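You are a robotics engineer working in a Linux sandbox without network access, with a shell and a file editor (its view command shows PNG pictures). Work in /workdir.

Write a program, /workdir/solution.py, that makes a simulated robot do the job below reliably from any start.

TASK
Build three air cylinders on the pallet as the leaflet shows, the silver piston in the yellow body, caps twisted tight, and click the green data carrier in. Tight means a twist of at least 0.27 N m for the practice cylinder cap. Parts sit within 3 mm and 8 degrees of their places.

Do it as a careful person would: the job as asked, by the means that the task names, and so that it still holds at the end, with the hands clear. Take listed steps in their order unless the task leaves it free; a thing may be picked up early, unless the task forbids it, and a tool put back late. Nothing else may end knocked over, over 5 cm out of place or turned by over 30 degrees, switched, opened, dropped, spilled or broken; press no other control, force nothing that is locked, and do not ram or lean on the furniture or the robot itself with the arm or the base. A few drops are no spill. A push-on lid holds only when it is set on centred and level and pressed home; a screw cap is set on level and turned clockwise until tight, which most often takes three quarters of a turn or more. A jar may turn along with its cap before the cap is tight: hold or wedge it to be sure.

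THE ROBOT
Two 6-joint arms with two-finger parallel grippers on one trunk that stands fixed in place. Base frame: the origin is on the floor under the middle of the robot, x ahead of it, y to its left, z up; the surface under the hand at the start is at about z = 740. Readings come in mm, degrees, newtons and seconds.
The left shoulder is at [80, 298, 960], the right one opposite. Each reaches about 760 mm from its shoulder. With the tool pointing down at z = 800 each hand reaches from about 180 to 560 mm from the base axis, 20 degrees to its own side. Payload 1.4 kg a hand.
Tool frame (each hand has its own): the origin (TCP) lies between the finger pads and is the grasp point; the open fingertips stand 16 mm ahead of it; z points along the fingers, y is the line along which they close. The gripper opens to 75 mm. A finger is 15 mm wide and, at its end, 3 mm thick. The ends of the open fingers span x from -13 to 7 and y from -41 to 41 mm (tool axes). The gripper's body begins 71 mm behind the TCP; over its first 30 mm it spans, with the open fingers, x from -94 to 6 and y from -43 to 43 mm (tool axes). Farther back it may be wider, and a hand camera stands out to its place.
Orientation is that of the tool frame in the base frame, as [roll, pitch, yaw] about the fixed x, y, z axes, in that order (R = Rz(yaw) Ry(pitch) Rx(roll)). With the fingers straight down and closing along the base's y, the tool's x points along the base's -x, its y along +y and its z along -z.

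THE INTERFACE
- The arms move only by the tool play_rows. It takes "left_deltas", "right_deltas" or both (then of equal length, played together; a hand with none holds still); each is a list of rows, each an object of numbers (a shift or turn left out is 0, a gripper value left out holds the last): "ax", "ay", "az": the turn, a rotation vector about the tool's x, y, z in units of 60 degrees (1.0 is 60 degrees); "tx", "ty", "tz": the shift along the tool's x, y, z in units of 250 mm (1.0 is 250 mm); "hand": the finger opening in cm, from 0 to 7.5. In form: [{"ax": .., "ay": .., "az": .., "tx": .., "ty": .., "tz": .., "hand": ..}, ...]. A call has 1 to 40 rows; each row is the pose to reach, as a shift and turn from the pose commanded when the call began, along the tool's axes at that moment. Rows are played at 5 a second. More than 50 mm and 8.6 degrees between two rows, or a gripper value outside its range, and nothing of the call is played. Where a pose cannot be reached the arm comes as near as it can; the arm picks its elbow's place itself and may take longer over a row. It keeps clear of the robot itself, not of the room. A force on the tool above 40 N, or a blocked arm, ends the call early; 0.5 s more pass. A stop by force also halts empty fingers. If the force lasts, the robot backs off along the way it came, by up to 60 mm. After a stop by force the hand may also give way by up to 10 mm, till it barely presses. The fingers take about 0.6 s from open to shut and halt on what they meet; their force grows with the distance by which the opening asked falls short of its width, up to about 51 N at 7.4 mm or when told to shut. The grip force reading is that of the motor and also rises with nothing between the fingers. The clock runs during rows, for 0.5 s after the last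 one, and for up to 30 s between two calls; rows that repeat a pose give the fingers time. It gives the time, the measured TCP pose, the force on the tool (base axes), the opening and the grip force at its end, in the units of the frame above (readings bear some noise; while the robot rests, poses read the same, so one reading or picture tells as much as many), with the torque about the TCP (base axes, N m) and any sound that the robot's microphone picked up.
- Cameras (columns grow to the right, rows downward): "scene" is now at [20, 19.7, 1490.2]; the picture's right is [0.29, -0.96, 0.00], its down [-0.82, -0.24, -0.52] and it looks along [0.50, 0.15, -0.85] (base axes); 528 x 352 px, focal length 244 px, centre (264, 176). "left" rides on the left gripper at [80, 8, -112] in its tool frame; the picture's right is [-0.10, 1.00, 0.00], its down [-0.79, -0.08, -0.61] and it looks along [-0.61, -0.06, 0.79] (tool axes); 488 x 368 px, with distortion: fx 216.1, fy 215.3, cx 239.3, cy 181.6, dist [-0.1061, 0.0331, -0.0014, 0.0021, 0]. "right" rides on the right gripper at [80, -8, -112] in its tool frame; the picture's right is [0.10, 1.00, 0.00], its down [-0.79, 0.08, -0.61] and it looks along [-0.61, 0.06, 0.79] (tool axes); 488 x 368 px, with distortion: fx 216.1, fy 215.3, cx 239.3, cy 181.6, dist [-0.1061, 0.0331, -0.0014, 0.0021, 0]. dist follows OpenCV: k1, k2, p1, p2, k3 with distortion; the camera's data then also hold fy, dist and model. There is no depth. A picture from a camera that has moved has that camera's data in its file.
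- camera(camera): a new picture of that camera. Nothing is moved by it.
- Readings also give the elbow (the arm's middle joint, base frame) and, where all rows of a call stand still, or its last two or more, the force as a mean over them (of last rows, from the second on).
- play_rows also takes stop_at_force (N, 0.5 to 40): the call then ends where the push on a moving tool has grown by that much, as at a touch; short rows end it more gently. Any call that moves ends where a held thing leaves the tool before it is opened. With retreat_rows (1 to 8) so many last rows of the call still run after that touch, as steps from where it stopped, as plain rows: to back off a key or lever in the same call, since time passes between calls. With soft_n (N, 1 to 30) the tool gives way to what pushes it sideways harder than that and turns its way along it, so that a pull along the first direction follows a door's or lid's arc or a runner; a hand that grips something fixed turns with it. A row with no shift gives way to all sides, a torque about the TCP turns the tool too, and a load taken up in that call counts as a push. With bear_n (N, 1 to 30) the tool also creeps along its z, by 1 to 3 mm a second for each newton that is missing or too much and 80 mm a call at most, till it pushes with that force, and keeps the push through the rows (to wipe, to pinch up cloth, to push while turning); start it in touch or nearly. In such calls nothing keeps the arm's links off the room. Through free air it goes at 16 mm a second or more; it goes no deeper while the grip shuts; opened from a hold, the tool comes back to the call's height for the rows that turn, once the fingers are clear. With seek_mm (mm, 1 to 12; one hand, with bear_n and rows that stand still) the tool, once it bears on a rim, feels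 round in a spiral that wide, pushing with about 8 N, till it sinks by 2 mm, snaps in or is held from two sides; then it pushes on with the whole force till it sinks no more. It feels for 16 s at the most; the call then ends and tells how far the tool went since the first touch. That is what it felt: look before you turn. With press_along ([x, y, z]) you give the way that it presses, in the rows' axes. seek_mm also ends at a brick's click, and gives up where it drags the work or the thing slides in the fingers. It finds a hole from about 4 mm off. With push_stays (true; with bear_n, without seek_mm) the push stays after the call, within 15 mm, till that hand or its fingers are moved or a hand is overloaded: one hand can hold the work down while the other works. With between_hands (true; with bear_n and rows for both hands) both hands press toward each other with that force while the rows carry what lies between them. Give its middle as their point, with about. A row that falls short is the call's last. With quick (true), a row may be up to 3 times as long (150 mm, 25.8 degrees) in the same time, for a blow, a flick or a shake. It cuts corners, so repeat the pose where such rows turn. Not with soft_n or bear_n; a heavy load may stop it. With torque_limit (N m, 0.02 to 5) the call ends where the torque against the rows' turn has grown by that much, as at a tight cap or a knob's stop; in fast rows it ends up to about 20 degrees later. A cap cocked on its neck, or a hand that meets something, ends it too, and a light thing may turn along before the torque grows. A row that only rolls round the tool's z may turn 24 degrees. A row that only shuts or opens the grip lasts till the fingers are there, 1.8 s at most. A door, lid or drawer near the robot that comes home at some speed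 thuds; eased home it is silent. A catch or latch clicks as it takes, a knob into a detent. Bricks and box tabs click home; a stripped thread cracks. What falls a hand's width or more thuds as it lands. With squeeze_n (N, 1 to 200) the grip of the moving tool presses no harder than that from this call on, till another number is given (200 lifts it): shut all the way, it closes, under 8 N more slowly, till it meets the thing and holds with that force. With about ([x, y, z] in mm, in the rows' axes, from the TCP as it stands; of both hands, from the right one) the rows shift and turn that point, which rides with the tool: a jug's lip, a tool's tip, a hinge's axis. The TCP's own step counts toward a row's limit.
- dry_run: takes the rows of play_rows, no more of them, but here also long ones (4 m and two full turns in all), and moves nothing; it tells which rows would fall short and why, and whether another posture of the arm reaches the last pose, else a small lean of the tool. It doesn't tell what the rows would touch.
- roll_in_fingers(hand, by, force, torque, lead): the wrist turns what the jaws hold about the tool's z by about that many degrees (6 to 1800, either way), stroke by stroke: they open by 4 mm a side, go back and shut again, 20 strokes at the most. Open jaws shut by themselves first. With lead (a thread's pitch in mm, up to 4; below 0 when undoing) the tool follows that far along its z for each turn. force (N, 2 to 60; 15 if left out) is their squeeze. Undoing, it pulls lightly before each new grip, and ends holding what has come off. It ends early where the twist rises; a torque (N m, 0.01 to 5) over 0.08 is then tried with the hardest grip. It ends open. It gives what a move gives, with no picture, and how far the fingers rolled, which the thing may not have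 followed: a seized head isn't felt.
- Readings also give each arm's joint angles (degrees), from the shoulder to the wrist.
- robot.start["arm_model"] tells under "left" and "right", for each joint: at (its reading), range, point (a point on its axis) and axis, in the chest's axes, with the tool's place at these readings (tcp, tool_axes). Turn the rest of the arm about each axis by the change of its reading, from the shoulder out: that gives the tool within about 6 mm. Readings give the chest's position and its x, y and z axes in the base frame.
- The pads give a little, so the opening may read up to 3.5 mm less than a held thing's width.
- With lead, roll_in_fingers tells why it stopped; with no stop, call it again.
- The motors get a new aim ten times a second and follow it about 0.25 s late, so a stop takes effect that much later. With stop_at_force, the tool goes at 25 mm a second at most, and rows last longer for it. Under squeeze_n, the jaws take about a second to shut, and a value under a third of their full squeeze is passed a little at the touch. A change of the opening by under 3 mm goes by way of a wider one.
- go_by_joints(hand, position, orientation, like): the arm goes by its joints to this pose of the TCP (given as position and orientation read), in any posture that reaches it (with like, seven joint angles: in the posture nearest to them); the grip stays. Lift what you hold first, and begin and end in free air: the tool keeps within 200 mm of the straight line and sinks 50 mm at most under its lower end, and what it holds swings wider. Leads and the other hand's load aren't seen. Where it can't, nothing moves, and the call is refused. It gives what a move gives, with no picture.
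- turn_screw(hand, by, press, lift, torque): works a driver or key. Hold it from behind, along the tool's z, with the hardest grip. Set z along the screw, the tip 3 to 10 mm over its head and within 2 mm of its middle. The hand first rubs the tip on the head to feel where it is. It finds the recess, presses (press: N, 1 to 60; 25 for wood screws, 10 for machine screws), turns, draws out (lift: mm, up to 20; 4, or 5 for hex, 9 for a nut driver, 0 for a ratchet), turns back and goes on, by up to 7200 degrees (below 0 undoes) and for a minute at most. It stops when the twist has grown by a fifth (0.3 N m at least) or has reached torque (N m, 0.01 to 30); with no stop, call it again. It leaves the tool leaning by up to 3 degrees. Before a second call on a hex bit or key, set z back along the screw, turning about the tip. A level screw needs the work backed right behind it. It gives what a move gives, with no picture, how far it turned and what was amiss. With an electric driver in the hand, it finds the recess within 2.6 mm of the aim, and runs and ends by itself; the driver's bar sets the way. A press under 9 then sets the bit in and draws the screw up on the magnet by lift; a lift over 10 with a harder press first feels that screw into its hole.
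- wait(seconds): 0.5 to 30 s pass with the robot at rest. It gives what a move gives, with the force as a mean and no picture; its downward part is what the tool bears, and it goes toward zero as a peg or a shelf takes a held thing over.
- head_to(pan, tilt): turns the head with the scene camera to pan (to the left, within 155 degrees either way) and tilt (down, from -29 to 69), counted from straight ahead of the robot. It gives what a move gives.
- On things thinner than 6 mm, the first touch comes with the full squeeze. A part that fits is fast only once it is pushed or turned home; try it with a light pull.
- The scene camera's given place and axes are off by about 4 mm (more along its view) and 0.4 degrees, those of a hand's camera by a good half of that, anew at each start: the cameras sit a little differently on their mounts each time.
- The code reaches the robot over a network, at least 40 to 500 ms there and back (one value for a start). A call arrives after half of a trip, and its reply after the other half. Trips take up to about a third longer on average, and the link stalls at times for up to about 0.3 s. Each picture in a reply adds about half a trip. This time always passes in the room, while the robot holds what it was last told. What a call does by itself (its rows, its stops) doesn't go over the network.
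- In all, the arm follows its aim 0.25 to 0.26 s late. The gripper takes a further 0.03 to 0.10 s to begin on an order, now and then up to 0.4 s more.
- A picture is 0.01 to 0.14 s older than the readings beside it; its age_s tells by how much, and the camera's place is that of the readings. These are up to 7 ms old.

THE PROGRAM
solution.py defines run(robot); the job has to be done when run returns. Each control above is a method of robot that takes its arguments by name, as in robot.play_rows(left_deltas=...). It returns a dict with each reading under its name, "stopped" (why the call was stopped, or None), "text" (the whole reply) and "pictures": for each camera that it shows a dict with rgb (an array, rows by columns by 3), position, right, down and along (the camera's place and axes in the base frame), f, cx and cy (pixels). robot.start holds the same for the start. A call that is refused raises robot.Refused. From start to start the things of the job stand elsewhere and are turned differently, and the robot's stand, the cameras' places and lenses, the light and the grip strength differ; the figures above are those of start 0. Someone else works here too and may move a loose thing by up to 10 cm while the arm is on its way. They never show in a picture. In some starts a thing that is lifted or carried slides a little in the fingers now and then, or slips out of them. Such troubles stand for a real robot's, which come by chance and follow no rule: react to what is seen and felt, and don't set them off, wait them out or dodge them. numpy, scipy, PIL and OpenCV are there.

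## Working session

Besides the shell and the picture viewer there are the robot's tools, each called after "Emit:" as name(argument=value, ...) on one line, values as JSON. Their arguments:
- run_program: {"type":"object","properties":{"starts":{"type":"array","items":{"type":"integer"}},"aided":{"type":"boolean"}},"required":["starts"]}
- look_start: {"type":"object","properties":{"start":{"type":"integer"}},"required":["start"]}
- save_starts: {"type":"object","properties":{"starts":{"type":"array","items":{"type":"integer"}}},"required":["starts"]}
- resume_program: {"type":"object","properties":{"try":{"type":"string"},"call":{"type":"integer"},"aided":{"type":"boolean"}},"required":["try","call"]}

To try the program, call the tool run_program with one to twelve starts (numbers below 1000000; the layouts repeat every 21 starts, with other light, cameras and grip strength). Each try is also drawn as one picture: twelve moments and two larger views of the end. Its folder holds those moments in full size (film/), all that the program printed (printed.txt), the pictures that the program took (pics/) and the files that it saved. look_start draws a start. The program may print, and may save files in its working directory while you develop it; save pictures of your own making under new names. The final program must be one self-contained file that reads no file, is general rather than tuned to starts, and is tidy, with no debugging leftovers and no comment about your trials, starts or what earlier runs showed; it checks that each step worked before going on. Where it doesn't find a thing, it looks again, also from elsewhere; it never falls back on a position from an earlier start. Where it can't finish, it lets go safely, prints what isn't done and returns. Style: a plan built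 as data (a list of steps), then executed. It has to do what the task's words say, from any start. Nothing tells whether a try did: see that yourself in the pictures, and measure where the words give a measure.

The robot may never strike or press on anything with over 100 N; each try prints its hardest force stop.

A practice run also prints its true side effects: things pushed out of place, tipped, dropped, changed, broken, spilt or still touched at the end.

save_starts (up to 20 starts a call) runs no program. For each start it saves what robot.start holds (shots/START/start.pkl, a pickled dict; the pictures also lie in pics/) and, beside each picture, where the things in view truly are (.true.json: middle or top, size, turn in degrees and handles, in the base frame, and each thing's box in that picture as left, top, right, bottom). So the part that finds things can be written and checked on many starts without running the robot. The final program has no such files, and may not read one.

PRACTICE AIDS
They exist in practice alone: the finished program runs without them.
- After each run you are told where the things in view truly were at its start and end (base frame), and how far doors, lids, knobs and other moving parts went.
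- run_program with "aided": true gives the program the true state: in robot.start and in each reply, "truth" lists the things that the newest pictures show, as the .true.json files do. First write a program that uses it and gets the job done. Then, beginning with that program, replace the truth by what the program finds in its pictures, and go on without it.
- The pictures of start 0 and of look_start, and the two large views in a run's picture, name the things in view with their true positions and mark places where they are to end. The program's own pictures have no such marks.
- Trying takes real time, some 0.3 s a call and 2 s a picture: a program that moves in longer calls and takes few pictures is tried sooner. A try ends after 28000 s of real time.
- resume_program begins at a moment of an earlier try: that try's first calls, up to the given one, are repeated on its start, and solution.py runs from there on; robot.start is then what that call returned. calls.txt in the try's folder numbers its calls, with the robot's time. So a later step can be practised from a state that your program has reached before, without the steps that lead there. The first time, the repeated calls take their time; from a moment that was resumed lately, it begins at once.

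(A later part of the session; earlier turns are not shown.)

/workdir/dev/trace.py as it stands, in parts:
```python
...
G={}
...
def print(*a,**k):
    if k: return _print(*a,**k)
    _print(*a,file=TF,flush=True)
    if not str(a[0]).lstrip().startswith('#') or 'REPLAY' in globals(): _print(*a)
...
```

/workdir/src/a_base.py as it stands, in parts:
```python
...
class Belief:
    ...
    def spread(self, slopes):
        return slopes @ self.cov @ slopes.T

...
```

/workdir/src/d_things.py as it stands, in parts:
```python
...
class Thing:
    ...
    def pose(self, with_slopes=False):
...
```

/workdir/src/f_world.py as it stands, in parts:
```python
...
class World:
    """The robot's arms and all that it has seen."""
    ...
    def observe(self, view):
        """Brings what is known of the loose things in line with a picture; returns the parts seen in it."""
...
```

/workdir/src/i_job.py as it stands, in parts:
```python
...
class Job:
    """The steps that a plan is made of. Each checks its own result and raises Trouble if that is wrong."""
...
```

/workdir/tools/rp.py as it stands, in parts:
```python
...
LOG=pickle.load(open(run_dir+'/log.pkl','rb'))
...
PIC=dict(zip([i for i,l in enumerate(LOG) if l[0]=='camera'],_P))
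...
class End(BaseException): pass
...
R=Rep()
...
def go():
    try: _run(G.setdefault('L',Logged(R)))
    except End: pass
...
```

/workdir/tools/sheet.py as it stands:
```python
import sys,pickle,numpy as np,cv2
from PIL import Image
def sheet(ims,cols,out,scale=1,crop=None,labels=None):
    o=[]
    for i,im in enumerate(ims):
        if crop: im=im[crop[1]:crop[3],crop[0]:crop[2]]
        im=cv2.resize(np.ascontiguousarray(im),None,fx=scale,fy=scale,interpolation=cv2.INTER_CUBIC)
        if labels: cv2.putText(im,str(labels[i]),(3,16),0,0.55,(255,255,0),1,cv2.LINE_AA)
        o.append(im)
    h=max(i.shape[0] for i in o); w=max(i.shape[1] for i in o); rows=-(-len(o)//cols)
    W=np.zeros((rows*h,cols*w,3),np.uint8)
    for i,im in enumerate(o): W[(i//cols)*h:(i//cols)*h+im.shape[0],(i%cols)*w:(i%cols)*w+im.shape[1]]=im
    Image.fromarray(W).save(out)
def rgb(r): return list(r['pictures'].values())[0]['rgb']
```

```bash
cd /workdir; cat src/g_ways.py src/h_skills.py
```

```text
# ---------------------------------------------------------------- ways to hold a part

TILTS = np.arange(-10, 51, 5) * DEG
OFFSETS = np.arange(-90, 91, 15) * DEG
TILT_RANGE = -30 * DEG, 45 * DEG
RIGHTS_ITSELF = 28 * DEG
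# How far the robot's trunk reaches ahead and up.
TRUNK = 185, 865


def hand_points(opening):
    """Points on the fingers, the gripper's body and the camera, and the room that each wants."""
    sections = [(17, -6, 6, 3), (7, -13, 8, 3.5), (-5, -20, 9, 4), (-22, -32, 10, 9.5), (-40, -45, 11, 15), (-66, -62, 12, 22)]
    fingers = [(x, side * (opening / 2 + y), z) for z, back, front, thickness in sections
               for x in np.linspace(back, front, 4) for y in (0, thickness) for side in (1, -1)]
    blocks = [(x, y, z) for x, z, half in [(x, -71, 46) for x in range(-94, 13, 15)] + [(-94, -101, 46), (-94, -150, 50)]
              + [(45, -100, 37), (70, -100, 37), (97, -99, 37), (111, -117, 37)] for y in np.linspace(-half, half, 7)]
    return np.array(fingers + blocks), np.r_[np.zeros(len(fingers)), np.full(len(blocks), 7.0)]


def tip_for(shape, place, axes, tool):
    """Where the fingertips go to hold a part, standing or lying, when the tool has the given axes."""
    axis, along = axes[:, 2], tool[:, 2]
    middle = place + axis * shape.hold
    if stands(axes):
        return middle + 4 * (along - axis * (along @ axis))
    height = middle[2] - place[2] - (shape.hull @ axes[2]).min()
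    return middle + along * min((height - 3.5 - 6 * norm(along[:2])) / -along[2], 7)


def upright_tilt(axis):
    """The tilt of the hand at which a part stands upright whose axis is given in the tool's axes."""
    return np.arctan2(-axis[0], -axis[2])


@dataclass
class Way:
    """How a hand comes to a part, how awkward that is, and whether the part can then go straight to its seat."""
    cost: float
    arm: Arm
    yaw: float
    tilt: float
    opening: float
    through: bool = False

    @property
    def axes(self):
        return tool_axes(self.yaw, self.tilt)


def cheapest(ways):
    return min((way for way in ways if way and way.cost < np.inf), key=lambda way: way.cost, default=None)


def best_way(arm, part, tip_at, tilt, yaws, obstacles):
    """The best of some yaws for a hand whose tips are to be at tip_at(axes); None if none will do.
    The fingers open less where there is little room."""
    frames = np.array([tool_axes(yaw, tilt) for yaw in yaws])
    origins = np.array([tip_at(axes) - axes @ TIP for axes in frames])
    near = [thing for thing in obstacles if isinstance(thing.shape, Leaflet) or norm(thing.pose()[0] - origins[0]) < 320]
    for spare, least, extra in ((22, 2, 0), (11, -1, 6)):
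        points, wanted = hand_points(part.shape.width + spare)
        points = points @ frames.transpose(0, 2, 1) + origins[:, None]
        gaps = [points[..., 2] - TABLE, (points[..., ::2] - TRUNK).max(-1)] + [thing.gap(points) for thing in near]
        room = (np.min(gaps, axis=0) - wanted).min(1)
        costs = (abs(wrap(yaws - arm.heading(origins[0]))) / (40 * DEG) + np.maximum(10 - room, 0) / 2
                 + 0.3 * ((tilt - 8 * DEG) / (12 * DEG)) ** 2 + 0.5 * arm.parked + extra)
        for best in [k for k in np.argsort(costs) if room[k] > least][:5]:
            q, reached = arm.solve(origins[best], frames[best])
            if reached and arm.strain(q) < np.inf:
                q, reached = arm.joints_for(origins[best], frames[best], q)
                if reached and arm.strain(q) < np.inf:
                    return Way(costs[best] + arm.strain(q), arm, yaws[best], tilt, part.shape.width + spare)
    return None


@dataclass
class Seat:
    """The place for a part's foot, in the axes of its host, with the opening's rim above it. The part is aimed
    from a height over the rim, off the middle by shift, and let go of at a depth under the rim. It leans toward
    the shoulder as it goes in: its low edge enters first, and the rim then guides the rest."""
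    host: Thing
    spot: np.ndarray
    rim: float
    height: float
    depth: float
    lean: float
    shift: float

    def outward(self, arm):
        return unit((self.place() - arm.points[0]) * [1, 1, 0])

    def axis(self, arm):
        return UP * np.cos(self.lean) - self.outward(arm) * np.sin(self.lean)

    def place(self, above=0.0):
        place, axes = self.host.pose()
        return place + axes @ self.spot + above * UP


class Planner:
    """Chooses arms, yaws and tilts that reach and keep clear of what the world holds."""

    def __init__(self, world):
        self.world = world

    def obstacles(self, *but):
        return [thing for thing in self.world.things if thing not in but and not thing.holder
                and (thing.sure or thing.sightings > 0.7)]

    def taking(self, arm, part, tilt):
        place, axes = part.pose()
        yaws = arm.heading(place) + OFFSETS if stands(axes) else np.arctan2(axes[1, 2], axes[0, 2]) + np.array([0, np.pi])
        return best_way(arm, part, lambda tool: tip_for(part.shape, place, axes, tool), tilt, yaws, self.obstacles(part))

    def putting(self, arm, part, tilt, seat):
        """The more the hand tilts, the less exactly its camera sees where a slim part's foot is."""
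        place = seat.place(seat.rim - seat.depth)
        way = best_way(arm, part, lambda tool: tip_for(part.shape, place, np.eye(3), tool), tilt + seat.lean,
                       arm.heading(place) + OFFSETS, self.obstacles(part, seat.host))
        return way and replace(way, cost=way.cost + part.shape.slim * max(tilt / DEG - 18, 0) / 1.5)

    def setting_down(self, arm, part, tilt):
        """A free spot on the table between the arms, and the way to it."""
        spots = np.mgrid[290:426:15, -180:181:20, TABLE:TABLE + 1].reshape(3, -1).T
        obstacles = self.obstacles(part)
        room = np.min([thing.gap(spots + 3 * UP) for thing in obstacles], axis=0) - part.shape.radius
        wish = (320, 120 * arm.side) if tilt < -15 * DEG else (360, 0)
        costs = np.maximum(55 - room, 0) * 5 + norm(spots[:, :2] - wish)
        for best in [k for k in np.argsort(costs) if room[k] > 20][:25]:
            way = best_way(arm, part, lambda tool: spots[best] + 8 * UP, tilt, arm.heading(spots[best]) + OFFSETS[4:-4], obstacles)
            if way:
                return spots[best], way
        raise Trouble("there is no free spot on the table")

    def toward(self, part, seat):
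        """The way to take a part so that it can go straight to its seat, or else be stood up or handed on; or None."""
        arms, axes = self.world.arms, part.pose()[1]
        if stands(axes):
            ways = [way for arm in arms for tilt in TILTS if (way := self.taking(arm, part, tilt))]
            through = [replace(way, cost=way.cost + 0.7 * onward.cost - (30 if part.handled else 5), through=True)
                       for way in ways if (onward := self.putting(way.arm, part, way.tilt, seat))]
            return cheapest(through + ways)
        ways = [way for arm in arms for tilt in np.arange(-30, 46, 5) * DEG if (way := self.taking(arm, part, tilt))]
        return cheapest(way for way in ways if self.rights(part, way.axes.T @ axes[:, 2])) or cheapest(ways)

    @staticmethod
    def rights(part, axis):
        """Whether a part held with this axis can be set down so that it comes to stand."""
        tilts = [upright_tilt(axis * sign) for sign in ((1, -1) if part.name == "spring" else (1,))]
        return any(abs(tilt - np.clip(tilt, *TILT_RANGE)) < RIGHTS_ITSELF for tilt in tilts)


# ---------------------------------------------------------------- looking about, taking and putting

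CLEAR = TABLE + 68
CRUISE = TABLE + 90
GENTLE, FIRM = 30, 200
# Radius, height and tilt of the poses from which a hand surveys the table.
LOOKOUTS = (350, 915, -12 * DEG), (510, 880, 18 * DEG)


class Hands:
    """What the two hands can do with single parts."""

    def __init__(self, world):
        self.world, self.planner = world, Planner(world)

    # -- getting about

    @staticmethod
    def lowest(arm, place, axes):
        """The height of the lowest point of a hand and its load at a pose."""
        points = hand_points(arm.width)[0]
        if arm.held:
            foot, frame, _ = arm.held.local_pose()
            points = np.vstack([points, arm.held.shape.hull @ frame.T + foot])
        return place[2] + (points @ axes[2]).min()

    def raised(self, arm, place, axes, level):
        """A place that lies higher, and a little nearer to the shoulder, if the hand is under a level there."""
        rise = max(level - self.lowest(arm, place, axes), 0)
        return place + rise * UP - 0.3 * rise * unit((place - arm.points[0]) * [1, 1, 0])

    def rise(self, arm):
        place, axes = arm.true_pose(arm.q)
        if self.lowest(arm, place, axes) < CLEAR - 5:
            arm.shift((CLEAR - self.lowest(arm, place, axes)) * UP)
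            place, axes = arm.true_pose(arm.q)
        if self.lowest(arm, place, axes) < CRUISE - 10:
            arm.go(self.raised(arm, place, axes, CRUISE), axes)

    def park(self, arm):
        if not arm.parked:
            self.rise(arm)
            arm.swing(arm.solve(np.array([230, 480 * arm.side, 960.0]), tool_axes(40 * DEG * arm.side, 0))[0])
            arm.parked = True

    def travel(self, arm, place, axes, opening=None):
        """Takes a hand over everything to a pose in the clear; the other hand makes way."""
        self.park(arm.partner)
        here, frame = arm.true_pose(arm.q)
        if norm(here - place) > 40 or norm(turn_of(axes @ frame.T)) > 35 * DEG or self.lowest(arm, here, frame) < CLEAR - 8:
            self.rise(arm)
            arm.swing(arm.joints_for(self.raised(arm, place, axes, CRUISE), axes)[0], opening)
        arm.go(place, axes, opening)

    def recover(self):
        """After a trouble: gets the hands clear, and finds out whether they still hold their parts."""
        for arm in sorted(self.world.arms, key=lambda arm: arm.held is not None):
            try:
                if arm.held and arm.width < 4:
                    self.forget(arm.held)
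                if not arm.held and not arm.parked:
                    arm.grip(min(arm.width + 14, 75))
                    arm.shift(-35 * arm.true_pose()[1][:, 2])
                self.rise(arm)
                if arm.adrift:
                    arm.jump(arm.q + arm.pulling(0))
            except Trouble as trouble:
                print("While getting clear,", trouble)

    def empty(self, but=()):
        """Sets down what the hands hold."""
        for arm in self.world.arms:
            if arm.held and arm.held not in but:
                self.set_aside(arm.held)

    @staticmethod
    def forget(part):
        part.hand_to(None)
        part.known = False

    # -- looking

    def search(self, found, near=None):
        """Looks over the table, beginning near a place, until something is found."""
        lookouts = []
        for arm in self.world.arms:
            for (radius, height, tilt), sense in zip(LOOKOUTS, (1, -1)):
                for heading in np.array([35, 12, -12, -35]) * DEG * sense * arm.side:
                    out = np.array([np.cos(heading), np.sin(heading), 0])
                    place = arm.points[0] * [1, 1, 0] + radius * out + height * UP
                    lookouts.append((arm, place, tool_axes(heading, tilt), place + 70 * out))
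        if near is not None:
            lookouts.sort(key=lambda lookout: norm((lookout[3] - near)[:2]) + 60 * lookout[0].parked)
        for arm, place, axes, _ in lookouts:
            if found():
                break
            self.travel(arm, place, axes, None if arm.held else 75)
            self.world.observe(self.world.look(arm))
        return found()

    def survey(self):
        """Looks at the whole table, with the head and then with the hands."""
        for arm in self.world.arms:
            self.park(arm)
        self.world.robot.head_to(pan=8, tilt=60)
        view = View(self.world.robot.camera(camera="scene")["pictures"]["scene"], self.world.belief)
        self.world.observe(view)
        self.search(lambda: False)

    def see(self, arm, thing, at_load=True):
        """Takes a picture in which a thing has to show where it is believed."""
        if not self.world.track(self.world.look(arm, at_load), thing):
            raise Trouble(f"the {thing.name} is not where it was")

    def find_pallet(self):
        pallet = self.world.pallet
        near, pallet.known = pallet.pose()[0] if pallet.known else None, False
        if not self.search(lambda: pallet.known, near):
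            self.survey()
        if not pallet.known:
            raise Trouble("the pallet is nowhere to be seen")

    def find(self, name, near):
        """The likeliest loose part of a kind. Springs and silver pistons look alike from afar."""
        def untried(*names):
            return [part for part in world.loose(*names) if (part.sightings > 0.6 or part.handled) and not world.failures(part)]

        world = self.world
        if not self.search(lambda: untried(name), near) and name in GREY_PARTS:
            sign = 1 if name == "silver piston" else -1
            part = max((part for part in untried(*GREY_PARTS) if not part.handled), key=lambda part: sign * part.shine, default=None)
            if part:
                part.name, part.shine = name, sign * 99
        if not world.loose(name):
            raise Trouble(f"no {name} is to be seen")
        return (untried(name) or world.loose(name))[0]

    # -- taking

    def hover(self, part, way):
        """Takes the open hand over a part, high enough for its camera to see the part past other things."""
        place = tip_for(part.shape, *part.pose(), way.axes) - way.axes @ TIP + 40 * UP
        place += max(CLEAR - self.lowest(way.arm, place, way.axes), 0) * UP
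        for _ in range(3):
            sight = np.linspace(part.middle() - 4 * UP, place + way.axes @ way.arm.mount[0], 40)
            place += 15 * UP * any(thing.gap(sight).min() < 3 for thing in self.planner.obstacles(part))
        self.travel(way.arm, place, way.axes, 75)

    def fetch(self, name, seat):
        """Finds a part, makes sure of it from close by, and takes it. If that grip will not do for its seat,
        the part is set down within easy reach and taken again."""
        world, near = self.world, None
        for _ in range(9):
            part = self.find(name, near)
            way, near = self.planner.toward(part, seat), part.middle()
            if way is None:
                world.letdowns.append((name, near))
                continue
            self.hover(part, way)
            view = world.look(way.arm)
            if part not in world.observe(view):
                part.known = False
            elif part.name == name and norm(part.middle() - near) < 15:
                better = self.planner.toward(part, seat)
                if better and better.arm is way.arm:
                    world.track(view, part)
                    self.take(part, better)
                    if better.through:
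                        return part
                    self.set_aside(part)
        raise Trouble(f"no {name} could be taken")

    def come_down(self, part, way):
        """Brings the open fingers down round a part. Something else may hide the part from the camera by then."""
        def tip():
            return tip_for(part.shape, *part.pose(), way.axes)

        def overlap():
            place, axes = part.pose()
            return place[2] + (part.shape.hull @ axes[2]).max() - tip()[2]

        arm, world = way.arm, self.world
        arm.go(tip() + (overlap() + 9) * UP - way.axes @ TIP, way.axes, way.opening, step=15)
        view = world.look(arm)
        if not world.track(view, part) and world.in_view(view, part):
            raise Trouble(f"the {part.name} is not where it was")
        aside = way.axes[:, 1] * (way.axes[:, 1] @ arm.dip(TIP)[1]) * overlap() / 2
        arm.trim(TIP, tip() + aside, overlap() + 7, 1.5, 4)
        arm.sink(TIP, (arm.at(TIP) - tip())[2])
        for _ in range(2):
            world.track(world.look(arm), part)
            before = arm.q
            arm.trim(TIP, tip(), 0, 1.4, 1.4)
            if arm.q is before:
                break

    def close_on(self, arm, part, squeeze):
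        """Grips a part, which comes to sit midway between the fingers."""
        arm.grip(0, squeeze)
        if not part.shape.width - 3.5 < arm.width < part.shape.width + 3:
            self.world.letdowns.append((part.name, part.middle()))
            if part.name in GREY_PARTS and 5 < arm.width < 22:
                part.handled, part.shine, part.name = (True, -99, GREY_PARTS[0]) if arm.width > 14 else (True, 99, GREY_PARTS[1])
            raise Trouble(f"the fingers shut to {arm.width:.0f} mm, which is not the part's width")
        part.hand_to(arm)
        foot, axes, slopes = part.local_pose()
        middle, belief = axes[:, 2] * (part.shape.hold + 4), self.world.belief
        belief.loosen(part, [0.5, 2, 0.3, 2 * DEG, 1 * DEG, 3 * DEG * (not stands(part.pose()[1]))])
        belief.learn(np.vstack([carried(slopes, middle)[1], np.cross(axes[:, 2], [0, 1, 0]) @ slopes[3:]]),
                     -np.array([foot[1] + middle[1], axes[1, 2]]), np.diag([0.2, 0.5 * DEG]) ** 2)

    def take(self, part, way, squeeze=GENTLE):
        arm = way.arm
        self.hover(part, way)
        self.come_down(part, way)
        self.close_on(arm, part, squeeze)
        arm.shift(max(CLEAR - self.lowest(arm, *arm.true_pose()), 30) * UP)
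        self.world.look(arm)

    # -- putting

    @staticmethod
    def open_on(arm, by=13):
        """Takes the push off the fingers and opens them a little."""
        arm.follow([arm.q])
        arm.held.hand_to(None)
        arm.grip(arm.width + by)

    def withdraw(self, arm):
        arm.shift(max(CLEAR - self.lowest(arm, *arm.true_pose()), 25) * UP)

    def let_go(self, arm):
        self.open_on(arm)
        self.withdraw(arm)

    def set_aside(self, part):
        """Sets a held part on a free spot: upright if the hand can tilt so far, else lying along the arm."""
        arm, (foot, axes, _) = part.holder, part.local_pose()
        if part.name == "spring" and abs(upright_tilt(-axes[:, 2])) < abs(upright_tilt(axes[:, 2])):
            foot, axes = foot + axes[:, 2] * part.shape.top, axes @ np.diag([1.0, -1, -1])
            part.put(foot, axes, [0.5, 0.2, 0.5, 0.01, 0.03, 0.01])
        tilt = upright_tilt(axes[:, 2])
        upright = self.planner.rights(part, axes[:, 2])
        tilt = np.clip(tilt if upright else tilt - np.sign(tilt) * 90 * DEG, *TILT_RANGE)
        spot, way = self.planner.setting_down(arm, part, tilt)
        hull = (part.shape.hull @ axes.T + foot) @ way.axes.T
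        place = spot - np.r_[hull.mean(0)[:2], hull[:, 2].min()]
        self.travel(arm, place + (CLEAR - TABLE) * UP, way.axes)
        self.world.observe(self.world.look(arm))
        if min(thing.gap(spot + 3 * UP) for thing in self.planner.obstacles(part)) < part.shape.radius + 8:
            raise Trouble("the spot is not free any more")
        arm.go(place + 8 * UP, way.axes, step=12)
        self.world.look(arm)
        arm.sink(foot, self.lowest_of(part) - TABLE + 2.5, load=np.zeros(6))
        middle, axis = part.middle(), UP if upright else part.pose()[1][:, 2]
        self.let_go(arm)
        place = middle - axis * part.shape.top / 2
        part.put(np.r_[place[:2], TABLE] if upright else place, turn_between(UP, axis), [3, 3, 0.1, 0, 0, 0])
        part.coils, part.sightings = 0.0, 2.0

    @staticmethod
    def lowest_of(part):
        place, axes = part.pose()
        return place[2] + (part.shape.hull @ axes[2]).min()

    @staticmethod
    def over(part, target, yaw, axis=UP):
        """The tool's pose at which a held part has its foot at a target and points along an axis."""
        foot, axes, _ = part.local_pose()
        tool = tool_axes(yaw, 0)
        tool = turn_between(UP, axis) @ turn_between(tool @ axes[:, 2], UP) @ tool
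        return target - tool @ foot, tool

    def way_to(self, part, seat):
        """The way in which the hand that holds a part brings it to a seat, or None."""
        tilt = upright_tilt(part.local_pose()[1][:, 2])
        return self.planner.putting(part.holder, part, tilt, seat) if -20 * DEG < tilt < 55 * DEG else None

    def carry_to(self, part, seat):
        """Brings a held part high over its seat, which may have been moved. Returns the hand's yaw."""
        arm, world = part.holder, self.world
        for _ in range(4):
            way, target = self.way_to(part, seat), seat.place(seat.rim + 40)
            if way is None:
                raise Trouble("the seat is out of this hand's reach")
            self.travel(arm, *self.over(part, target, way.yaw, seat.axis(arm)))
            if not world.track(world.look(arm), seat.host):
                self.find_pallet()
            elif norm((seat.place() - target)[:2]) < 12:
                return way.yaw
        raise Trouble(f"the {seat.host.name} does not show")

    def aim(self, part, seat, yaw, shift):
        """Brings a held part to where sinking takes its foot through the opening, outward of the middle by shift."""
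        def target():
            return seat.place(seat.rim) + shift * seat.outward(arm)

        arm = part.holder
        arm.go(*self.over(part, target() + (seat.height + 2) * UP, yaw, seat.axis(arm)), step=10)
        for attempt in range(4):
            self.see(arm, seat.host, at_load=not part.shape.slim)
            before = arm.q
            miss = arm.trim(part.local_pose()[0], target(), seat.height, 0.45 + 0.15 * attempt, 2.2)
            if arm.q is before:
                break
        if miss > 1.5:
            raise Trouble(f"the {part.name} does not come over its seat")

    def lead_in(self, part, seat):
        """Lowers a held part's foot into the opening. In a deep bore, the height reached tells whether it is in,
        or else which of its edges has met something."""
        def height():
            return (part.pose()[0] - seat.place(seat.rim))[2]

        arm, yaw, shift = part.holder, self.carry_to(part, seat), seat.shift
        edge = part.shape.radius * np.sin(seat.lean)
        for _ in range(3):
            self.aim(part, seat, yaw, shift)
            for extra in (0.0, 0.5 * DEG):
                arm.sink(part.local_pose()[0], height() + seat.depth, load=np.zeros(6), extra=extra)
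                if seat.rim < 10 or height() < -edge - 2:
                    return
                if height() > 0.5:
                    break
            shift += 1.1 if abs(height() - edge) < 1.7 else -1.1
        raise Trouble(f"the {part.name} does not go into the {seat.host.name}")

    def feel_over(self, arm, part, seat):
        """Shuts the fingers just over a body, and then looks into its bore. A part that sticks out is pinched
        upright, from changing sides, till it drops in."""
        def tip():
            return seat.host.pose()[0] + (seat.host.shape.top + 6 + 6 * norm(tool[:2, 2])) * UP

        tool, unseen = arm.true_pose(arm.q)[1], 0
        for turn in np.array([45, -45, 0, 45, -45, 0]) * DEG:
            arm.go(tip() - tool @ TIP, tool, step=10)
            arm.trim(TIP, tip(), 0, 2, 1.5)
            arm.grip(0, 6)
            empty = arm.width < 3
            arm.grip(arm.width + 8)
            self.withdraw(arm)
            arm.grip(60)
            view = self.world.look(arm)
            if empty and self.world.track(view, seat.host) and in_bore(view, seat.host, part.name):
                return
            unseen += empty
            if unseen == 3:
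                break
            yaws = arm.heading(tip()) + turn * np.array([1, 0.7, 0.4])
            way = cheapest(best_way(arm, part, lambda _: tip(), tilt, yaws[k:k + 1], self.planner.obstacles(part, seat.host))
                           for k in range(3) for tilt in TILTS[2::2])
            tool = way.axes if way else tool
            self.travel(arm, tip() + 25 * UP - tool @ TIP, tool)
        raise Trouble(f"the {part.name} does not sit in the {seat.host.name}")

    def check_seated(self, arm, part, seat):
        """Looks whether a part that was let go of sits right. If not, it counts as loose again."""
        def supposing(place, sigma):
            part.put(place, np.eye(3), sigma)
            return match(view, part, world.things)

        view, world = self.world.look(arm), self.world
        world.track(view, seat.host)
        low = supposing(seat.place(), [0.6, 0.6, 0.4, 0.7 * DEG, 0.7 * DEG, 0])
        high = supposing(seat.place(0.7 * seat.rim), [2, 2, 0.25 * seat.rim + 1, 5 * DEG, 5 * DEG, 0])
        if high and high.quality > 0.55 and (low is None or low.surprise > 20 or high.evidence > 1.15 * low.evidence):
            adopt(view, part, high)
            place, axes = part.pose()
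            if (place - seat.place())[2] > 2 or lean_of(axes[:, 2]) > 4 * DEG:
                part.sightings = 2.0
                raise Trouble(f"the {part.name} rests on the rim")
        part.put(seat.place(), np.eye(3), [0.6, 0.6, 0.2, 0, 0, 0])
        world.track(view, part)
```

```bash
cd /workdir; cat src/i_job.py; cat dev/trace.py; cat tools/rp.py; ls dev tools tmp | head -150
```

```text
# ---------------------------------------------------------------- the job

STATIONS = {"red": -74.0, "yellow": 0.0, "white": 74.0}
# For what goes into a body: its seat's level, and the rim, height, depth, lean and shift of that seat.
# A spring is aimed short, since its foot passes the rod's top before the arm's arc has brought it to the rim.
INSIDE = {"black piston": (4, 23, 7, 9, 12 * DEG, 0.7), "silver piston": (4, 23, 7, 9, 12 * DEG, 0.7),
          "spring": (8, 19, 10, 8.5, 9 * DEG, -1.0), "cap": (23, 7, 6, 4, 4 * DEG, 0.2)}
ATTEMPTS = 6
TIGHT_READING = 0.58
FREE_TURN = 50 * DEG
# The helping hand comes from a little below the cylinder's foot, which keeps its fingers out of the other's way.
HELPER_TILT = 110 * DEG


@dataclass
class Tightening:
    """How far the tightening of a cap has got: which arm turns it, the tilt at which that arm carries the
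    cylinder, the height at which its fingertips take the cap, and how far the cap has turned freely."""
    arm: Arm = None
    tilt: float = 0.0
    height: float = 31.5
    free: float = 0.0
    done: bool = False


class Job:
    """The steps that a plan is made of. Each checks its own result and raises Trouble if that is wrong."""

    def __init__(self, robot):
        self.world = World(robot)
        self.hands = Hands(self.world)
        self.bodies, self.tightenings = {}, {station: Tightening() for station in STATIONS}

    def carry_out(self, action, *details):
        """Tries a step till it works. Before each new try the hands put down what they hold, which may have
        shifted in the fingers; now and then all is looked at afresh."""
        for attempt in range(ATTEMPTS):
            try:
                if attempt:
                    self.hands.empty(but=self.bodies.values())
                if attempt in (2, 4) and not any(arm.held for arm in self.world.arms):
                    self.world.start_afresh()
                    self.look_around()
                getattr(self, action)(*details)
                return True
            except Trouble as trouble:
                print(action, *details, "-", trouble)
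                self.hands.recover()
        return False

    def clear_away(self):
        """Lets go of everything and takes the hands out of the way."""
        for arm in self.world.arms * 2:
            try:
                self.hands.empty()
                self.hands.park(arm)
            except Trouble as trouble:
                print("While clearing away,", trouble)
                self.hands.recover()

    def pocket(self, station):
        return Seat(self.world.pallet, np.array([STATIONS[station], 14, 22]), 6, 6, 7, 4 * DEG, 0.2)

    def bring(self, name, seat):
        """Gets a part into a hand that reaches its seat, and leads it in."""
        hands = self.hands
        part = next((arm.held for arm in self.world.arms if arm.held), None)
        if part is None or not hands.way_to(part, seat):
            hands.empty()
            part = hands.fetch(name, seat)
        hands.lead_in(part, seat)
        return part

    def insert(self, name, seat):
        part = self.bring(name, seat)
        arm = part.holder
        self.hands.let_go(arm)
        self.hands.check_seated(arm, part, seat)
        return part

    def look_around(self):
        self.hands.survey()
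        if not self.world.pallet.known:
            self.hands.find_pallet()

    def set_body(self, station):
        seat = self.pocket(station)
        self.bodies[station] = self.insert(f"{station} body", seat)
        self.bodies[station].seat = seat.spot
        self.world.use_up(f"{station} body")

    def inside(self, name, station):
        level, *entry = INSIDE[name]
        return Seat(self.bodies[station], level * UP, *entry)

    def drop_in(self, name, station):
        seat = self.inside(name, station)
        part = self.bring(name, seat)
        arm = part.holder
        self.hands.open_on(arm, 8)
        self.hands.forget(part)
        self.hands.feel_over(arm, part, seat)
        self.world.use_up(name)

    def set_cap(self, station):
        self.hands.forget(self.insert("cap", self.inside("cap", station)))
        self.world.use_up("cap")
        self.bodies[station].name = f"{station} cylinder"

    def click_carrier(self):
        seat = Seat(self.world.pallet, np.array([0, -38, 22]), 6, 5, 2.5, 0.0, 0.0)
        carrier = self.bring("carrier", seat)
        arm = carrier.holder
        arm.grip(0, FIRM)
        if not any("snap" in arm.seek(force) for force in (15, 21)):
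            raise Trouble("the carrier does not click")
        self.hands.let_go(arm)
        self.hands.check_seated(arm, carrier, seat)
        carrier.seat = seat.spot
        self.world.use_up("carrier")

    # -- tightening takes both hands, since a body turns in its pocket before its cap is tight

    @staticmethod
    def meeting(arm):
        """Where an arm offers a cylinder to the other hand: its foot, its lean and the two hands' yaws."""
        helper, place = arm.partner, np.array([370, 60 * arm.side, 880.0])
        own, others = (unit((place - one.points[0]) * [1, 1, 0]) for one in (arm, helper))
        lean = turn_between(UP, unit(UP + 0.67 * others - 0.19 * own))
        return place, lean, helper.heading(place) - 90 * DEG * arm.side, helper.heading(place)

    def sight_between_hands(self, arm, cylinder):
        """Looks at the cylinder that the other hand holds."""
        self.world.belief.loosen(cylinder, [0.7] * 3 + [0.5 * DEG] * 3)
        self.hands.see(arm, cylinder)

    def hand_over(self, arm, cylinder):
        """The other hand takes hold of a cylinder's body from the side, and this one lets go."""
        hands, helper = self.hands, arm.partner
        place, lean, yaw, helper_yaw = self.meeting(arm)
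        origin, axes = hands.over(cylinder, np.zeros(3), yaw)
        hands.travel(arm, place + lean @ origin, lean @ axes)
        self.world.look(arm)

        def beside(back):
            foot, frame = cylinder.pose()
            tool = turn_between(lean[:, 2], frame[:, 2]) @ lean @ tool_axes(helper_yaw, HELPER_TILT)
            return foot + 10 * frame[:, 2] + (6 - back) * tool[:, 2] - tool @ TIP, tool
        helper.swing(helper.joints_for(*beside(70))[0], 75)
        for back in (35, 0):
            hands.see(helper, cylinder)
            helper.go(*beside(back), step=8)
        self.world.track(self.world.look(helper), cylinder)
        origin, tool = beside(0)
        helper.trim(TIP, origin + tool @ TIP, 0, 1.5, 2.5)
        hands.close_on(helper, cylinder, FIRM)
        self.release_above(arm, cylinder, 28)

    @staticmethod
    def release_above(arm, cylinder, rise):
        arm.follow([arm.q])
        arm.grip(62)
        arm.shift(cylinder.pose()[1][:, 2] * rise)

    def from_above(self, arm, cylinder, height, yaw, tilt):
        """Puts the open fingers round the cylinder that the other hand holds, with their tips at a height on it."""
        def tool():
            lean = self.meeting(arm)[1]
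            return turn_between(lean[:, 2], cylinder.pose()[1][:, 2]) @ lean @ tool_axes(yaw, tilt)

        def tip_at(level):
            return tip_for(replace(cylinder.shape, hold=level), np.zeros(3), np.eye(3), cylinder.pose()[1].T @ tool()) \
                @ cylinder.pose()[1].T + cylinder.pose()[0]
        arm.go(tip_at(46) - tool() @ TIP, tool(), 62)
        self.sight_between_hands(arm, cylinder)
        arm.go(tip_at(height) - tool() @ TIP, tool(), step=5)
        for _ in range(3):
            self.sight_between_hands(arm, cylinder)
            before = arm.q
            arm.trim(TIP, tip_at(height), 0, 1.5, 0.7 if height > 25 else 2)
            if arm.q is before:
                break

    def twist(self, arm, cylinder):
        """Turns the gripped cap clockwise. Returns how far it went freely, and whether it then stopped hard."""
        (place, axes), (origin, tool), free, angle = cylinder.pose(), arm.true_pose(arm.q), 0.0, 0.0
        for goal in np.r_[15, 35, 55:125:8] * DEG:
            path = [arm.q]
            for angle in np.linspace(angle, goal, int((goal - angle) / (8.1 * DEG)) + 2)[1:]:
                turn = rot(-axes[:, 2] * angle)
                path.append(arm.joints_for(place + turn @ (origin - place), turn @ tool, path[-1])[0])
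            arm.follow(path[1:], load=np.r_[-3 * axes[:, 2], 0, 0, 0])
            torque = arm.moment @ axes[:, 2]
            if arm.width < 42:
                break
            if torque > TIGHT_READING:
                return free, True
            free = angle if torque < 0.35 else free
        return free, False

    def turn_cap(self, cylinder, state):
        """Turns the cap till it stops. A stop with no free turn before it means that the fingers have the body too."""
        arm = state.arm
        for _ in range(5):
            self.from_above(arm, cylinder, state.height, self.meeting(arm)[2] + 55 * DEG, 0)
            arm.grip(39, FIRM)
            free, hard = self.twist(arm, cylinder) if arm.width > 44 else (0.0, False)
            state.free += free
            state.done = hard and state.free >= FREE_TURN
            self.release_above(arm, cylinder, 15)
            if state.done:
                return
            state.height += 0.8 if hard else -0.7
        raise Trouble("the cap does not come tight")

    def tighten(self, station):
        hands, cylinder, seat, state = self.hands, self.bodies[station], self.pocket(station), self.tightenings[station]
        if cylinder.holder is None and not state.done:
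            way = hands.planner.toward(cylinder, seat)
            if way is None:
                raise Trouble("no hand can take the cylinder")
            hands.hover(cylinder, way)
            if not self.world.track(self.world.look(way.arm), cylinder):
                hands.find_pallet()
                raise Trouble("the cylinder is not where it was")
            hands.take(cylinder, way, FIRM)
            state.arm, state.tilt = way.arm, way.tilt
        arm, helper = state.arm, state.arm.partner
        if not state.done:
            if cylinder.holder is arm:
                self.hand_over(arm, cylinder)
            self.turn_cap(cylinder, state)
        if cylinder.holder is helper:
            self.from_above(arm, cylinder, cylinder.shape.hold, self.meeting(arm)[2], state.tilt)
            hands.close_on(arm, cylinder, FIRM)
            helper.grip(75)
            helper.shift(-helper.true_pose()[1][:, 2] * 65, step=15)
        self.insert(cylinder.name, seat).seat = seat.spot


PLAN = [
    ("look_around",),
    ("set_body", "red"), ("set_body", "yellow"), ("set_body", "white"),
    ("drop_in", "black piston", "red"), ("drop_in", "silver piston", "yellow"), ("drop_in", "black piston", "white"),
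    ("drop_in", "spring", "red"), ("drop_in", "spring", "yellow"), ("drop_in", "spring", "white"),
    ("set_cap", "red"), ("set_cap", "yellow"), ("set_cap", "white"),
    ("tighten", "red"), ("tighten", "yellow"), ("tighten", "white"),
    ("click_carrier",),
]


def run(robot):
    job, steps = Job(robot), list(PLAN)
    while steps and job.carry_out(*steps[0]):
        steps.pop(0)
    job.clear_away()
    for step in steps:
        print("Not done:", *step)
import pickle, time, traceback, functools, sys
np.set_printoptions(legacy='1.25',precision=1,suppress=True,linewidth=220)
NM={'practice pallet':'pallet','cylinder shell board':'shell board','piston and spring board':'piston board','practice cylinder cap':'cap','data carrier':'carrier','practice spring':'spring'}
def short(n): return NM.get(n,n.replace('practice ','').replace('cylinder ',''))
class Logged:
    def __init__(s,robot,save=False):
        s.r=robot; s.start=robot.start; s.Refused=robot.Refused; s.log=[('start',{},robot.start)]; s.truth=[]; s.save=save
    def __getattr__(s,name):
        def call(**kw):
            try: r=getattr(s.r,name)(**kw)
            except s.Refused as e:
                s.log.append((name,kw,('refused',str(e)))); print('  #%d REFUSED'%len(s.log),e); raise
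            s.log.append((name,kw,dict(r,text='',pictures={k:dict(p,rgb=None) for k,p in r.get('pictures',{}).items()})))
            if name=='camera': s.truth=r.get('truth',[])
            if 'short' in r.get('text','') or 'near' in r.get('text',''): print('  #%d TEXT'%(len(s.log)-1),r['text'][:200].replace('\n',' | '))
            if r.get('heard'): print('  #%d heard'%(len(s.log)-1),r['heard'])
            return r
        return call
G={}
_print=print
TF=open('trace.txt','w')
def print(*a,**k):
    if k: return _print(*a,**k)
    _print(*a,file=TF,flush=True)
    if not str(a[0]).lstrip().startswith('#') or 'REPLAY' in globals(): _print(*a)
def say(*a): print('  #%d'%(len(G['L'].log)-1),*a)
def true_of(th):
    T=G['L'].truth; n=th.name.replace('cylinder','body'); c=[t for t in T if short(t['name'])==n]
    if not c: return 'no truth'
    m=th.pose()[0]+th.pose()[1][:,2]*(15 if 'cyl' in th.name else th.shape.top/2); t=min(c,key=lambda t:norm(t['centre']-m))
    return 'true %s z%s tilt %s yaw %s est-true %s'%(t['centre'][:2],t['foot_top_z'],t['tilt'],t['yaw'],m-t['centre'])
def wrapm(cls,name,before=None,after=None):
    f=getattr(cls,name)
    @functools.wraps(f)
    def g(*a,**k):
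        if before: before(*a,**k)
        r=f(*a,**k)
        if after: after(r,*a,**k)
        return r
    setattr(cls,name,g)
def W_(w): return '%s yaw%+.0f tilt%.0f c%.1f'%(w.arm.name[0],wrap(w.yaw)/DEG,w.tilt/DEG,w.cost)+('' if w.through else ' ASIDE')
_match=match
def match(view,thing,others=()):
    G['fit']=f=_match(view,thing,others); return f
def fit_(): f=G['fit']; return 'none' if f is None else 'q%.2f n%d s%.0f %s'%(f.quality,f.count,f.surprise,f.twist[:3])
def tr_(r,w,v,th,*a):
    G.setdefault('q',[]).append((len(G['L'].log)-1,th.name,bool(th.holder),r,fit_()))
    if not r: say('NOT tracked',th.name,'held' if th.holder else '',fit_(),true_of(th) if hasattr(th.shape,'hold') else '')
wrapm(World,'track',after=tr_)
wrapm(World,'find_fixture',lambda w,v,th:G.update(was=th.pose()[0]),lambda r,w,v,th:say('find_fixture',th.name,th.known,th.pose()[0]) if th.name!='leaflet' and norm(th.pose()[0]-G['was'])>5 else 0)
wrapm(Hands,'take',lambda h,p,w,*a:say('take',p.name,p.middle(),W_(w),'lean %.0f'%(lean_of(p.pose()[1][:,2])/DEG)),lambda r,h,p,w,*a:say('  held',p.local_pose()[0],'w',w.arm.width,fit_(),true_of(p)))
wrapm(Hands,'set_aside',after=lambda r,h,p:say('set aside',p.name,p.middle()))
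wrapm(Hands,'carry_to',after=lambda r,h,p,s:say('carry_to',p.holder.name,'yaw %.0f tilt %.0f'%(r/DEG,upright_tilt(p.local_pose()[1][:,2])/DEG)))
wrapm(Hands,'lead_in',lambda h,p,s:G.update(seat=s),lambda r,h,p,s:G.update(seat=None))
def err_(th):
    n=th.name.replace('cylinder','body'); c=[t for t in G['L'].truth if short(t['name'])==n]
    m=th.pose()[0]+th.pose()[1][:,2]*(15 if 'cyl' in th.name else th.shape.top/2)
    return min((m-t['centre'] for t in c),key=norm,default=np.full(3,np.nan))
def sk0(a,*r,**k):
    if G.get('seat') and a.held: G['from']=a.held.pose()[0]-G['seat'].place(G['seat'].rim); G['err']=err_(a.held)-err_(G['seat'].host)
def sk1(r,a,*x,**k):
    if G.get('seat') and a.held:
        s=G['seat']; o=s.outward(a); F=np.array([o,np.cross(UP,o),UP]); d=a.dip(a.held.local_pose()[0])[1]
        say('  sink',a.held.name,'at rim',(F@(G['from']+d*G['from'][2]))[:2],'from %.1f to'%G['from'][2],F@(a.held.pose()[0]-s.place(s.rim)),*(() if k.get('extra') else ('err',F@G['err'])))
wrapm(Arm,'sink',sk0,sk1)
wrapm(Arm,'grip',after=lambda r,a,o,s=200:say('  pinch',a.width) if s==6 else 0)
_cs=Hands.check_seated
def cs(h,a,p,s):
    try: _cs(h,a,p,s)
    finally: say('  seated',true_of(p))
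Hands.check_seated=cs
_ib=in_bore
def in_bore(v,h,n):
    def tr(f,ev,arg):
        if ev=='return' and f.f_code.co_name=='in_bore': G['bore']=f.f_locals['rod'],f.f_locals['beside']
    sys.setprofile(tr); r=_ib(v,h,n); sys.setprofile(None); pl,ax,_=v.relative(h); eye=-pl@ax
    say('  bore',h.name,n,r,'rod %.2f %.2f beside %.2f el %.0f'%(G['bore'][0][0],G['bore'][0][2],G['bore'][1][2],np.arctan2(eye[2]-28,norm(eye[:2]))/DEG)); return r
def th_(r,w,v,p):
    d=p.local_pose()[0]-G['before']
    if norm(d)>1.5: say('  SLID',p.name,d,fit_(),true_of(p))
wrapm(World,'track_held',lambda w,v,p:G.update(before=p.local_pose()[0]),th_)
wrapm(Hands,'survey',after=lambda r,h:say('survey',[(p.name,tuple(p.middle()[:2].round().astype(int).tolist()),round(float(p.sightings),1))+(() if stands(p.pose()[1]) else ('LYING',)) for p in h.world.loose()]))
wrapm(Job,'hand_over',after=lambda r,j,a,c:say('handed over',c.local_pose()[0],c.holder.width))
wrapm(Job,'from_above',after=lambda r,j,a,c,*k:say('from above',(a.at(TIP)-c.pose()[0])@c.pose()[1],a.width,true_of(c)))
def fo_(r,a,*x,**k):
    if G.get('twist') is not None: G['twist'].append('%.2f'%(a.moment@G['axis']))
wrapm(Arm,'follow',after=fo_)
wrapm(Job,'twist',lambda j,a,c:G.update(twist=[],axis=c.pose()[1][:,2]),lambda r,j,a,c:(say('twist',*G['twist'],'w',a.width,'free %.0f'%(r[0]/DEG),r[1]),G.update(twist=None)))
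for n in {s[0] for s in PLAN}: wrapm(Job,n,lambda j,*a,n=n:print('#%d'%(len(G['L'].log)-1),n,*a,'cpu %.0f'%time.process_time()))
_run=run
def run(robot):
    G['L']=L=Logged(robot); t=time.process_time()
    try: _run(L)
    except Exception: print(traceback.format_exc())
    finally:
        pickle.dump(L.log,open('log.pkl','wb')); pickle.dump(G.get('q'),open('q.pkl','wb')); print('calls',len(L.log),'pictures',sum(l[0]=='camera' for l in L.log),'cpu',round(time.process_time()-t))
"""replay: python tools/rp.py RUN [hookfile]; runs src (or the run's own copy) against the log"""
import sys,pickle,glob,os
run_dir=glob.glob('/workdir/runs/%s*'%sys.argv[1])[0]
LOG=pickle.load(open(run_dir+'/log.pkl','rb'))
import cv2
_P=sorted(glob.glob(run_dir+'/pics/*.png'),key=lambda f:int(os.path.basename(f).split('_')[0]))[3:]
PIC=dict(zip([i for i,l in enumerate(LOG) if l[0]=='camera'],_P))
def picture(i):
    n=LOG[i][1]['camera']; p=LOG[i][2]['pictures'][n]; assert n in PIC[i]
    return dict(p,rgb=cv2.imread(PIC[i])[...,::-1].copy()) if p['rgb'] is None else p
own=run_dir+'/solution.py'
src=open(own).read() if os.path.exists(own) and not os.environ.get('NEW') else ''.join(open(f).read() for f in sorted(glob.glob('/workdir/src/*.py')))+open('/workdir/dev/trace.py').read()
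os.chdir('/workdir/tmp'); REPLAY=1
exec(compile(src,'solution.py','exec'))
sys.path.insert(0,'/workdir/tools')
from sheet import sheet
class End(BaseException): pass
class Rep:
    class Refused(Exception): pass
    def __init__(s): s.start=LOG[0][2]; s.i=0; s.stop=len(LOG)-1
    def __getattr__(s,name):
        def call(**kw):
            s.i+=1
            if s.i>s.stop or LOG[s.i][0]!=name: print('replay ends at',s.i); raise End()
            r=LOG[s.i][2]
            if isinstance(r,tuple): raise s.Refused(r[1])
            return dict(r,pictures={kw['camera']:picture(s.i)}) if name=='camera' else r
        return call
R=Rep()
def overlay(view,things,others=(),k=3):
    im=cv2.resize(view.rgb,None,fx=k,fy=k,interpolation=cv2.INTER_CUBIC)
    for t in things:
        p,a,_=view.relative(t)
        if p[2]<20: continue
        e=visible_edges(view,t,p,a,others)
        if len(e.points)==0: continue
        for u in e.in_picture(view,p,a)[0]:
            if sample(view.hidden,u[None])[0]<.1: cv2.circle(im,tuple(int(v) for v in (u+.5)*k),1,(255,0,255),-1)
    return im[::-1,::-1]
def go():
    try: _run(G.setdefault('L',Logged(R)))
    except End: pass
if len(sys.argv)>2: exec(open('/workdir/'+sys.argv[2]).read())
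else: go()
dev:
aid.py
e1.py
e10.py
e11.py
e12.py
e13.py
e14.py
e15.py
e16.py
e17.py
e2.py
e3.py
e4.py
e5.py
e6.py
e7.py
e8.py
e9.py
exp1.py
log.py
short.py
trace.py

tmp:
R.pkl
a.png
a63.png
a66.png
a72.png
a75.png
a78.png
an1.py
an2.py
an3.py
an4.py
an5.py
an6.py
b.png
ba2.py
bore.py
bore_032_start69.pkl
bore_032_start73.pkl
bore_032_start74.pkl
bore_032_start75.pkl
bore_032_start76.pkl
bore_032_start77.pkl
bore_032_start78.pkl
bore_032_start79.pkl
c1.py
c2.png
c2.py
c3.py
c4.py
c5.py
c6.py
c7.py
c73.png
c76.png
c8.py
cmd.pkl
crops.py
dbg.py
e.py
e1.py
e2.py
e3.py
ed1.py
f1.py
f2.py
f3.py
f4.py
f5.py
far.py
fing.py
g1.py
g_005_start17.pkl
g_005_start3.pkl
g_005_start9.pkl
g_006_start13.pkl
g_006_start15.pkl
g_006_start2.pkl
g_006_start4.pkl
g_006_start6.pkl
g_006_start7.pkl
g_010_start0.pkl
g_011_start0.pkl
g_012_start0.pkl
g_017_start0.pkl
g_028_start63.pkl
g_028_start66.pkl
h1.py
h10.py
h10_74.pkl
h10_76.pkl
h10_77.pkl
h11.py
h11_69.pkl
h11_70.pkl
h11_74.pkl
h11_75.pkl
h11_76.pkl
h11_77.pkl
h11_78.pkl
h11_79.pkl
h12.py
h12_69.pkl
h12_73.pkl
h12_74.pkl
h12_75.pkl
h12_76.pkl
h12_77.pkl
h12_78.pkl
h12_79.pkl
h13.py
h14.py
h2.py
h3.py
h4.py
h4_73.pkl
h4_77.pkl
h5.py
h6.py
h7.py
h8.py
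h9.py
h9_69.pkl
h9_70.pkl
h9_72.pkl
h9_73.pkl
h9_74.pkl
h9_75.pkl
h9_76.pkl
h9_77.pkl
h9_78.pkl
h9_79.pkl
hg.py
j.png
j.py
join.py
o1
o1.txt
o2
o2.txt
o69.txt
o72.txt
o73
o75.txt
o76
o78.txt
```

```bash
cd /workdir; ls runs | tail -70 | tr '\n' ' '; cat tmp/h14.py; cat tools/sheet.py; cat tools/ed.py; df -h /workdir | tail -1; cp -r src src_034
```

```text
023_start21 024_start6 025_start22 025_start23 025_start25 025_start27 025_start28 025_start36 026_start42 026_start43 026_start44 026_start45 026_start46 026_start47 026_start48 026_start49 026_start50 026_start51 026_start52 027_start63 028_start63 028_start66 029_start63 029_start66 029_start67 029_start68 030_start63 030_start66 030_start68 030_start69 030_start70 030_start71 031_start69 031_start70 031_start72 031_start73 031_start74 031_start75 031_start76 031_start77 031_start78 031_start79 032_start69 032_start70 032_start72 032_start73 032_start74 032_start75 032_start76 032_start77 032_start78 032_start79 033_start73 033_start77 033_start80 033_start81 033_start82 033_start83 034_start84 034_start85 034_start86 034_start87 034_start88 034_start89 034_start90 034_start91 034_start92 034_start93 034_start94 034_start95 A,B=eval(os.environ['AT'])
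ims=[];lab=[]
_sight=World.sight
def sight(w,v,name,pixel,merit,shine,unseen):
    r=_sight(w,v,name,pixel,merit,shine,unseen)
    if name=='spring':
        e,ray=v.pose()[0],v.ray(pixel); p=e+ray*(752-e[2])/ray[2]
        T=[t for t in G['L'].truth if short(t['name']) in GREY_PARTS]; t=min(T,key=lambda t:norm(t['centre']-p),default=None)
        tn=short(t['name'])[:6] if t and norm(t['centre']-p)<20 else '-'
        if R.i>=A:
            print(R.i,'at',p[:2].round(),'d%.0f'%norm(p-e),'true',tn,'merit %.1f shine %.1f'%(merit,shine),'->',r and (r.name,round(r.shine,1),round(r.sightings,1)),fit_(),file=sys.stderr)
            x,y=np.int32(pixel)+30; im=np.pad(v.rgb,((30,30),(30,30),(0,0)))[y-24:y+24,x-24:x+24][::-1,::-1]
            ims.append(cv2.resize(im,None,fx=3,fy=3,interpolation=cv2.INTER_CUBIC)); lab.append('%d %s %.1f'%(R.i,tn[:3],shine))
    return r
World.sight=sight
R.stop=B
import io,contextlib
with contextlib.redirect_stdout(io.StringIO()): go()
sheet(ims[:50],10,'t%s.png'%run_dir[-2:],labels=lab)
import sys,pickle,numpy as np,cv2
from PIL import Image
def sheet(ims,cols,out,scale=1,crop=None,labels=None):
    o=[]
    for i,im in enumerate(ims):
        if crop: im=im[crop[1]:crop[3],crop[0]:crop[2]]
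        im=cv2.resize(np.ascontiguousarray(im),None,fx=scale,fy=scale,interpolation=cv2.INTER_CUBIC)
        if labels: cv2.putText(im,str(labels[i]),(3,16),0,0.55,(255,255,0),1,cv2.LINE_AA)
        o.append(im)
    h=max(i.shape[0] for i in o); w=max(i.shape[1] for i in o); rows=-(-len(o)//cols)
    W=np.zeros((rows*h,cols*w,3),np.uint8)
    for i,im in enumerate(o): W[(i//cols)*h:(i//cols)*h+im.shape[0],(i%cols)*w:(i%cols)*w+im.shape[1]]=im
    Image.fromarray(W).save(out)
def rgb(r): return list(r['pictures'].values())[0]['rgb']
class Ed:
    def __init__(s,name):
        import glob; s.p=glob.glob('/workdir/src/'+name+'*')[0] if '/' not in name else name; s.s=open(s.p).read()
    def rep(s,a,b,n=1):
        assert s.s.count(a)>=1,('missing',a); assert n==0 or s.s.count(a)==n,('count',s.s.count(a),a); s.s=s.s.replace(a,b); return s
    def between(s,a,b,new):
        i=s.s.index(a); j=s.s.index(b,i+1) if b else len(s.s); s.s=s.s[:i]+new+s.s[j:]; return s
    def save(s): open(s.p,'w').write(s.s)
/dev/vda        252G  6.1G   76G   8% /
```

```bash
cd /workdir; mkdir -p data; cat > tmp/h15.py <<'EOF'
# snapshots of all observe() calls
SN=[]
_obs=World.observe
def obs(w,v):
    r=_obs(w,v)
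    if v.arm:
        i=len(G['L'].log)-1
        while LOG[i][0]!='camera': i-=1
        eye,sight,sl=v.pose()
        fx=[t for t in w.fixtures[1:] if t.known]
        SN.append(dict(i=i,file=PIC[i],pic=dict(LOG[i][2]['pictures'][v.arm.name],rgb=None),eye=eye,sight=sight,cov=w.belief.spread(sl),hidden=np.packbits(v.hidden>0),
            things=[(t.name,*t.pose(),bool(t.holder) or t.seat is not None) for t in w.things if t in w.fixtures or t.holder or t.seat is not None],left=dict(w.left),truth=G['L'].truth,
            seen=[(t.name,*t.pose(),t.sightings) for t in r],caller=sys._getframe(1).f_code.co_name))
    return r
World.observe=obs
def stop(*a): raise End()
Job.set_cap=stop
import io,contextlib
with contextlib.redirect_stdout(io.StringIO()): go()
pickle.dump(SN,open('/workdir/data/sn_%s.pkl'%os.path.basename(run_dir),'wb'))
print(run_dir,len(SN),R.i)
EOF
export OPENBLAS_NUM_THREADS=1; time (ls runs | grep -E '^(034|033_start8|032)' | xargs -P2 -I{} timeout 280 python tools/rp.py {} tmp/h15.py) 2>&1 | tail -30
```

```text
Still running in the background as job /tmp/bash_jobs.1000/62eea57c0376 (pid 9595).
```

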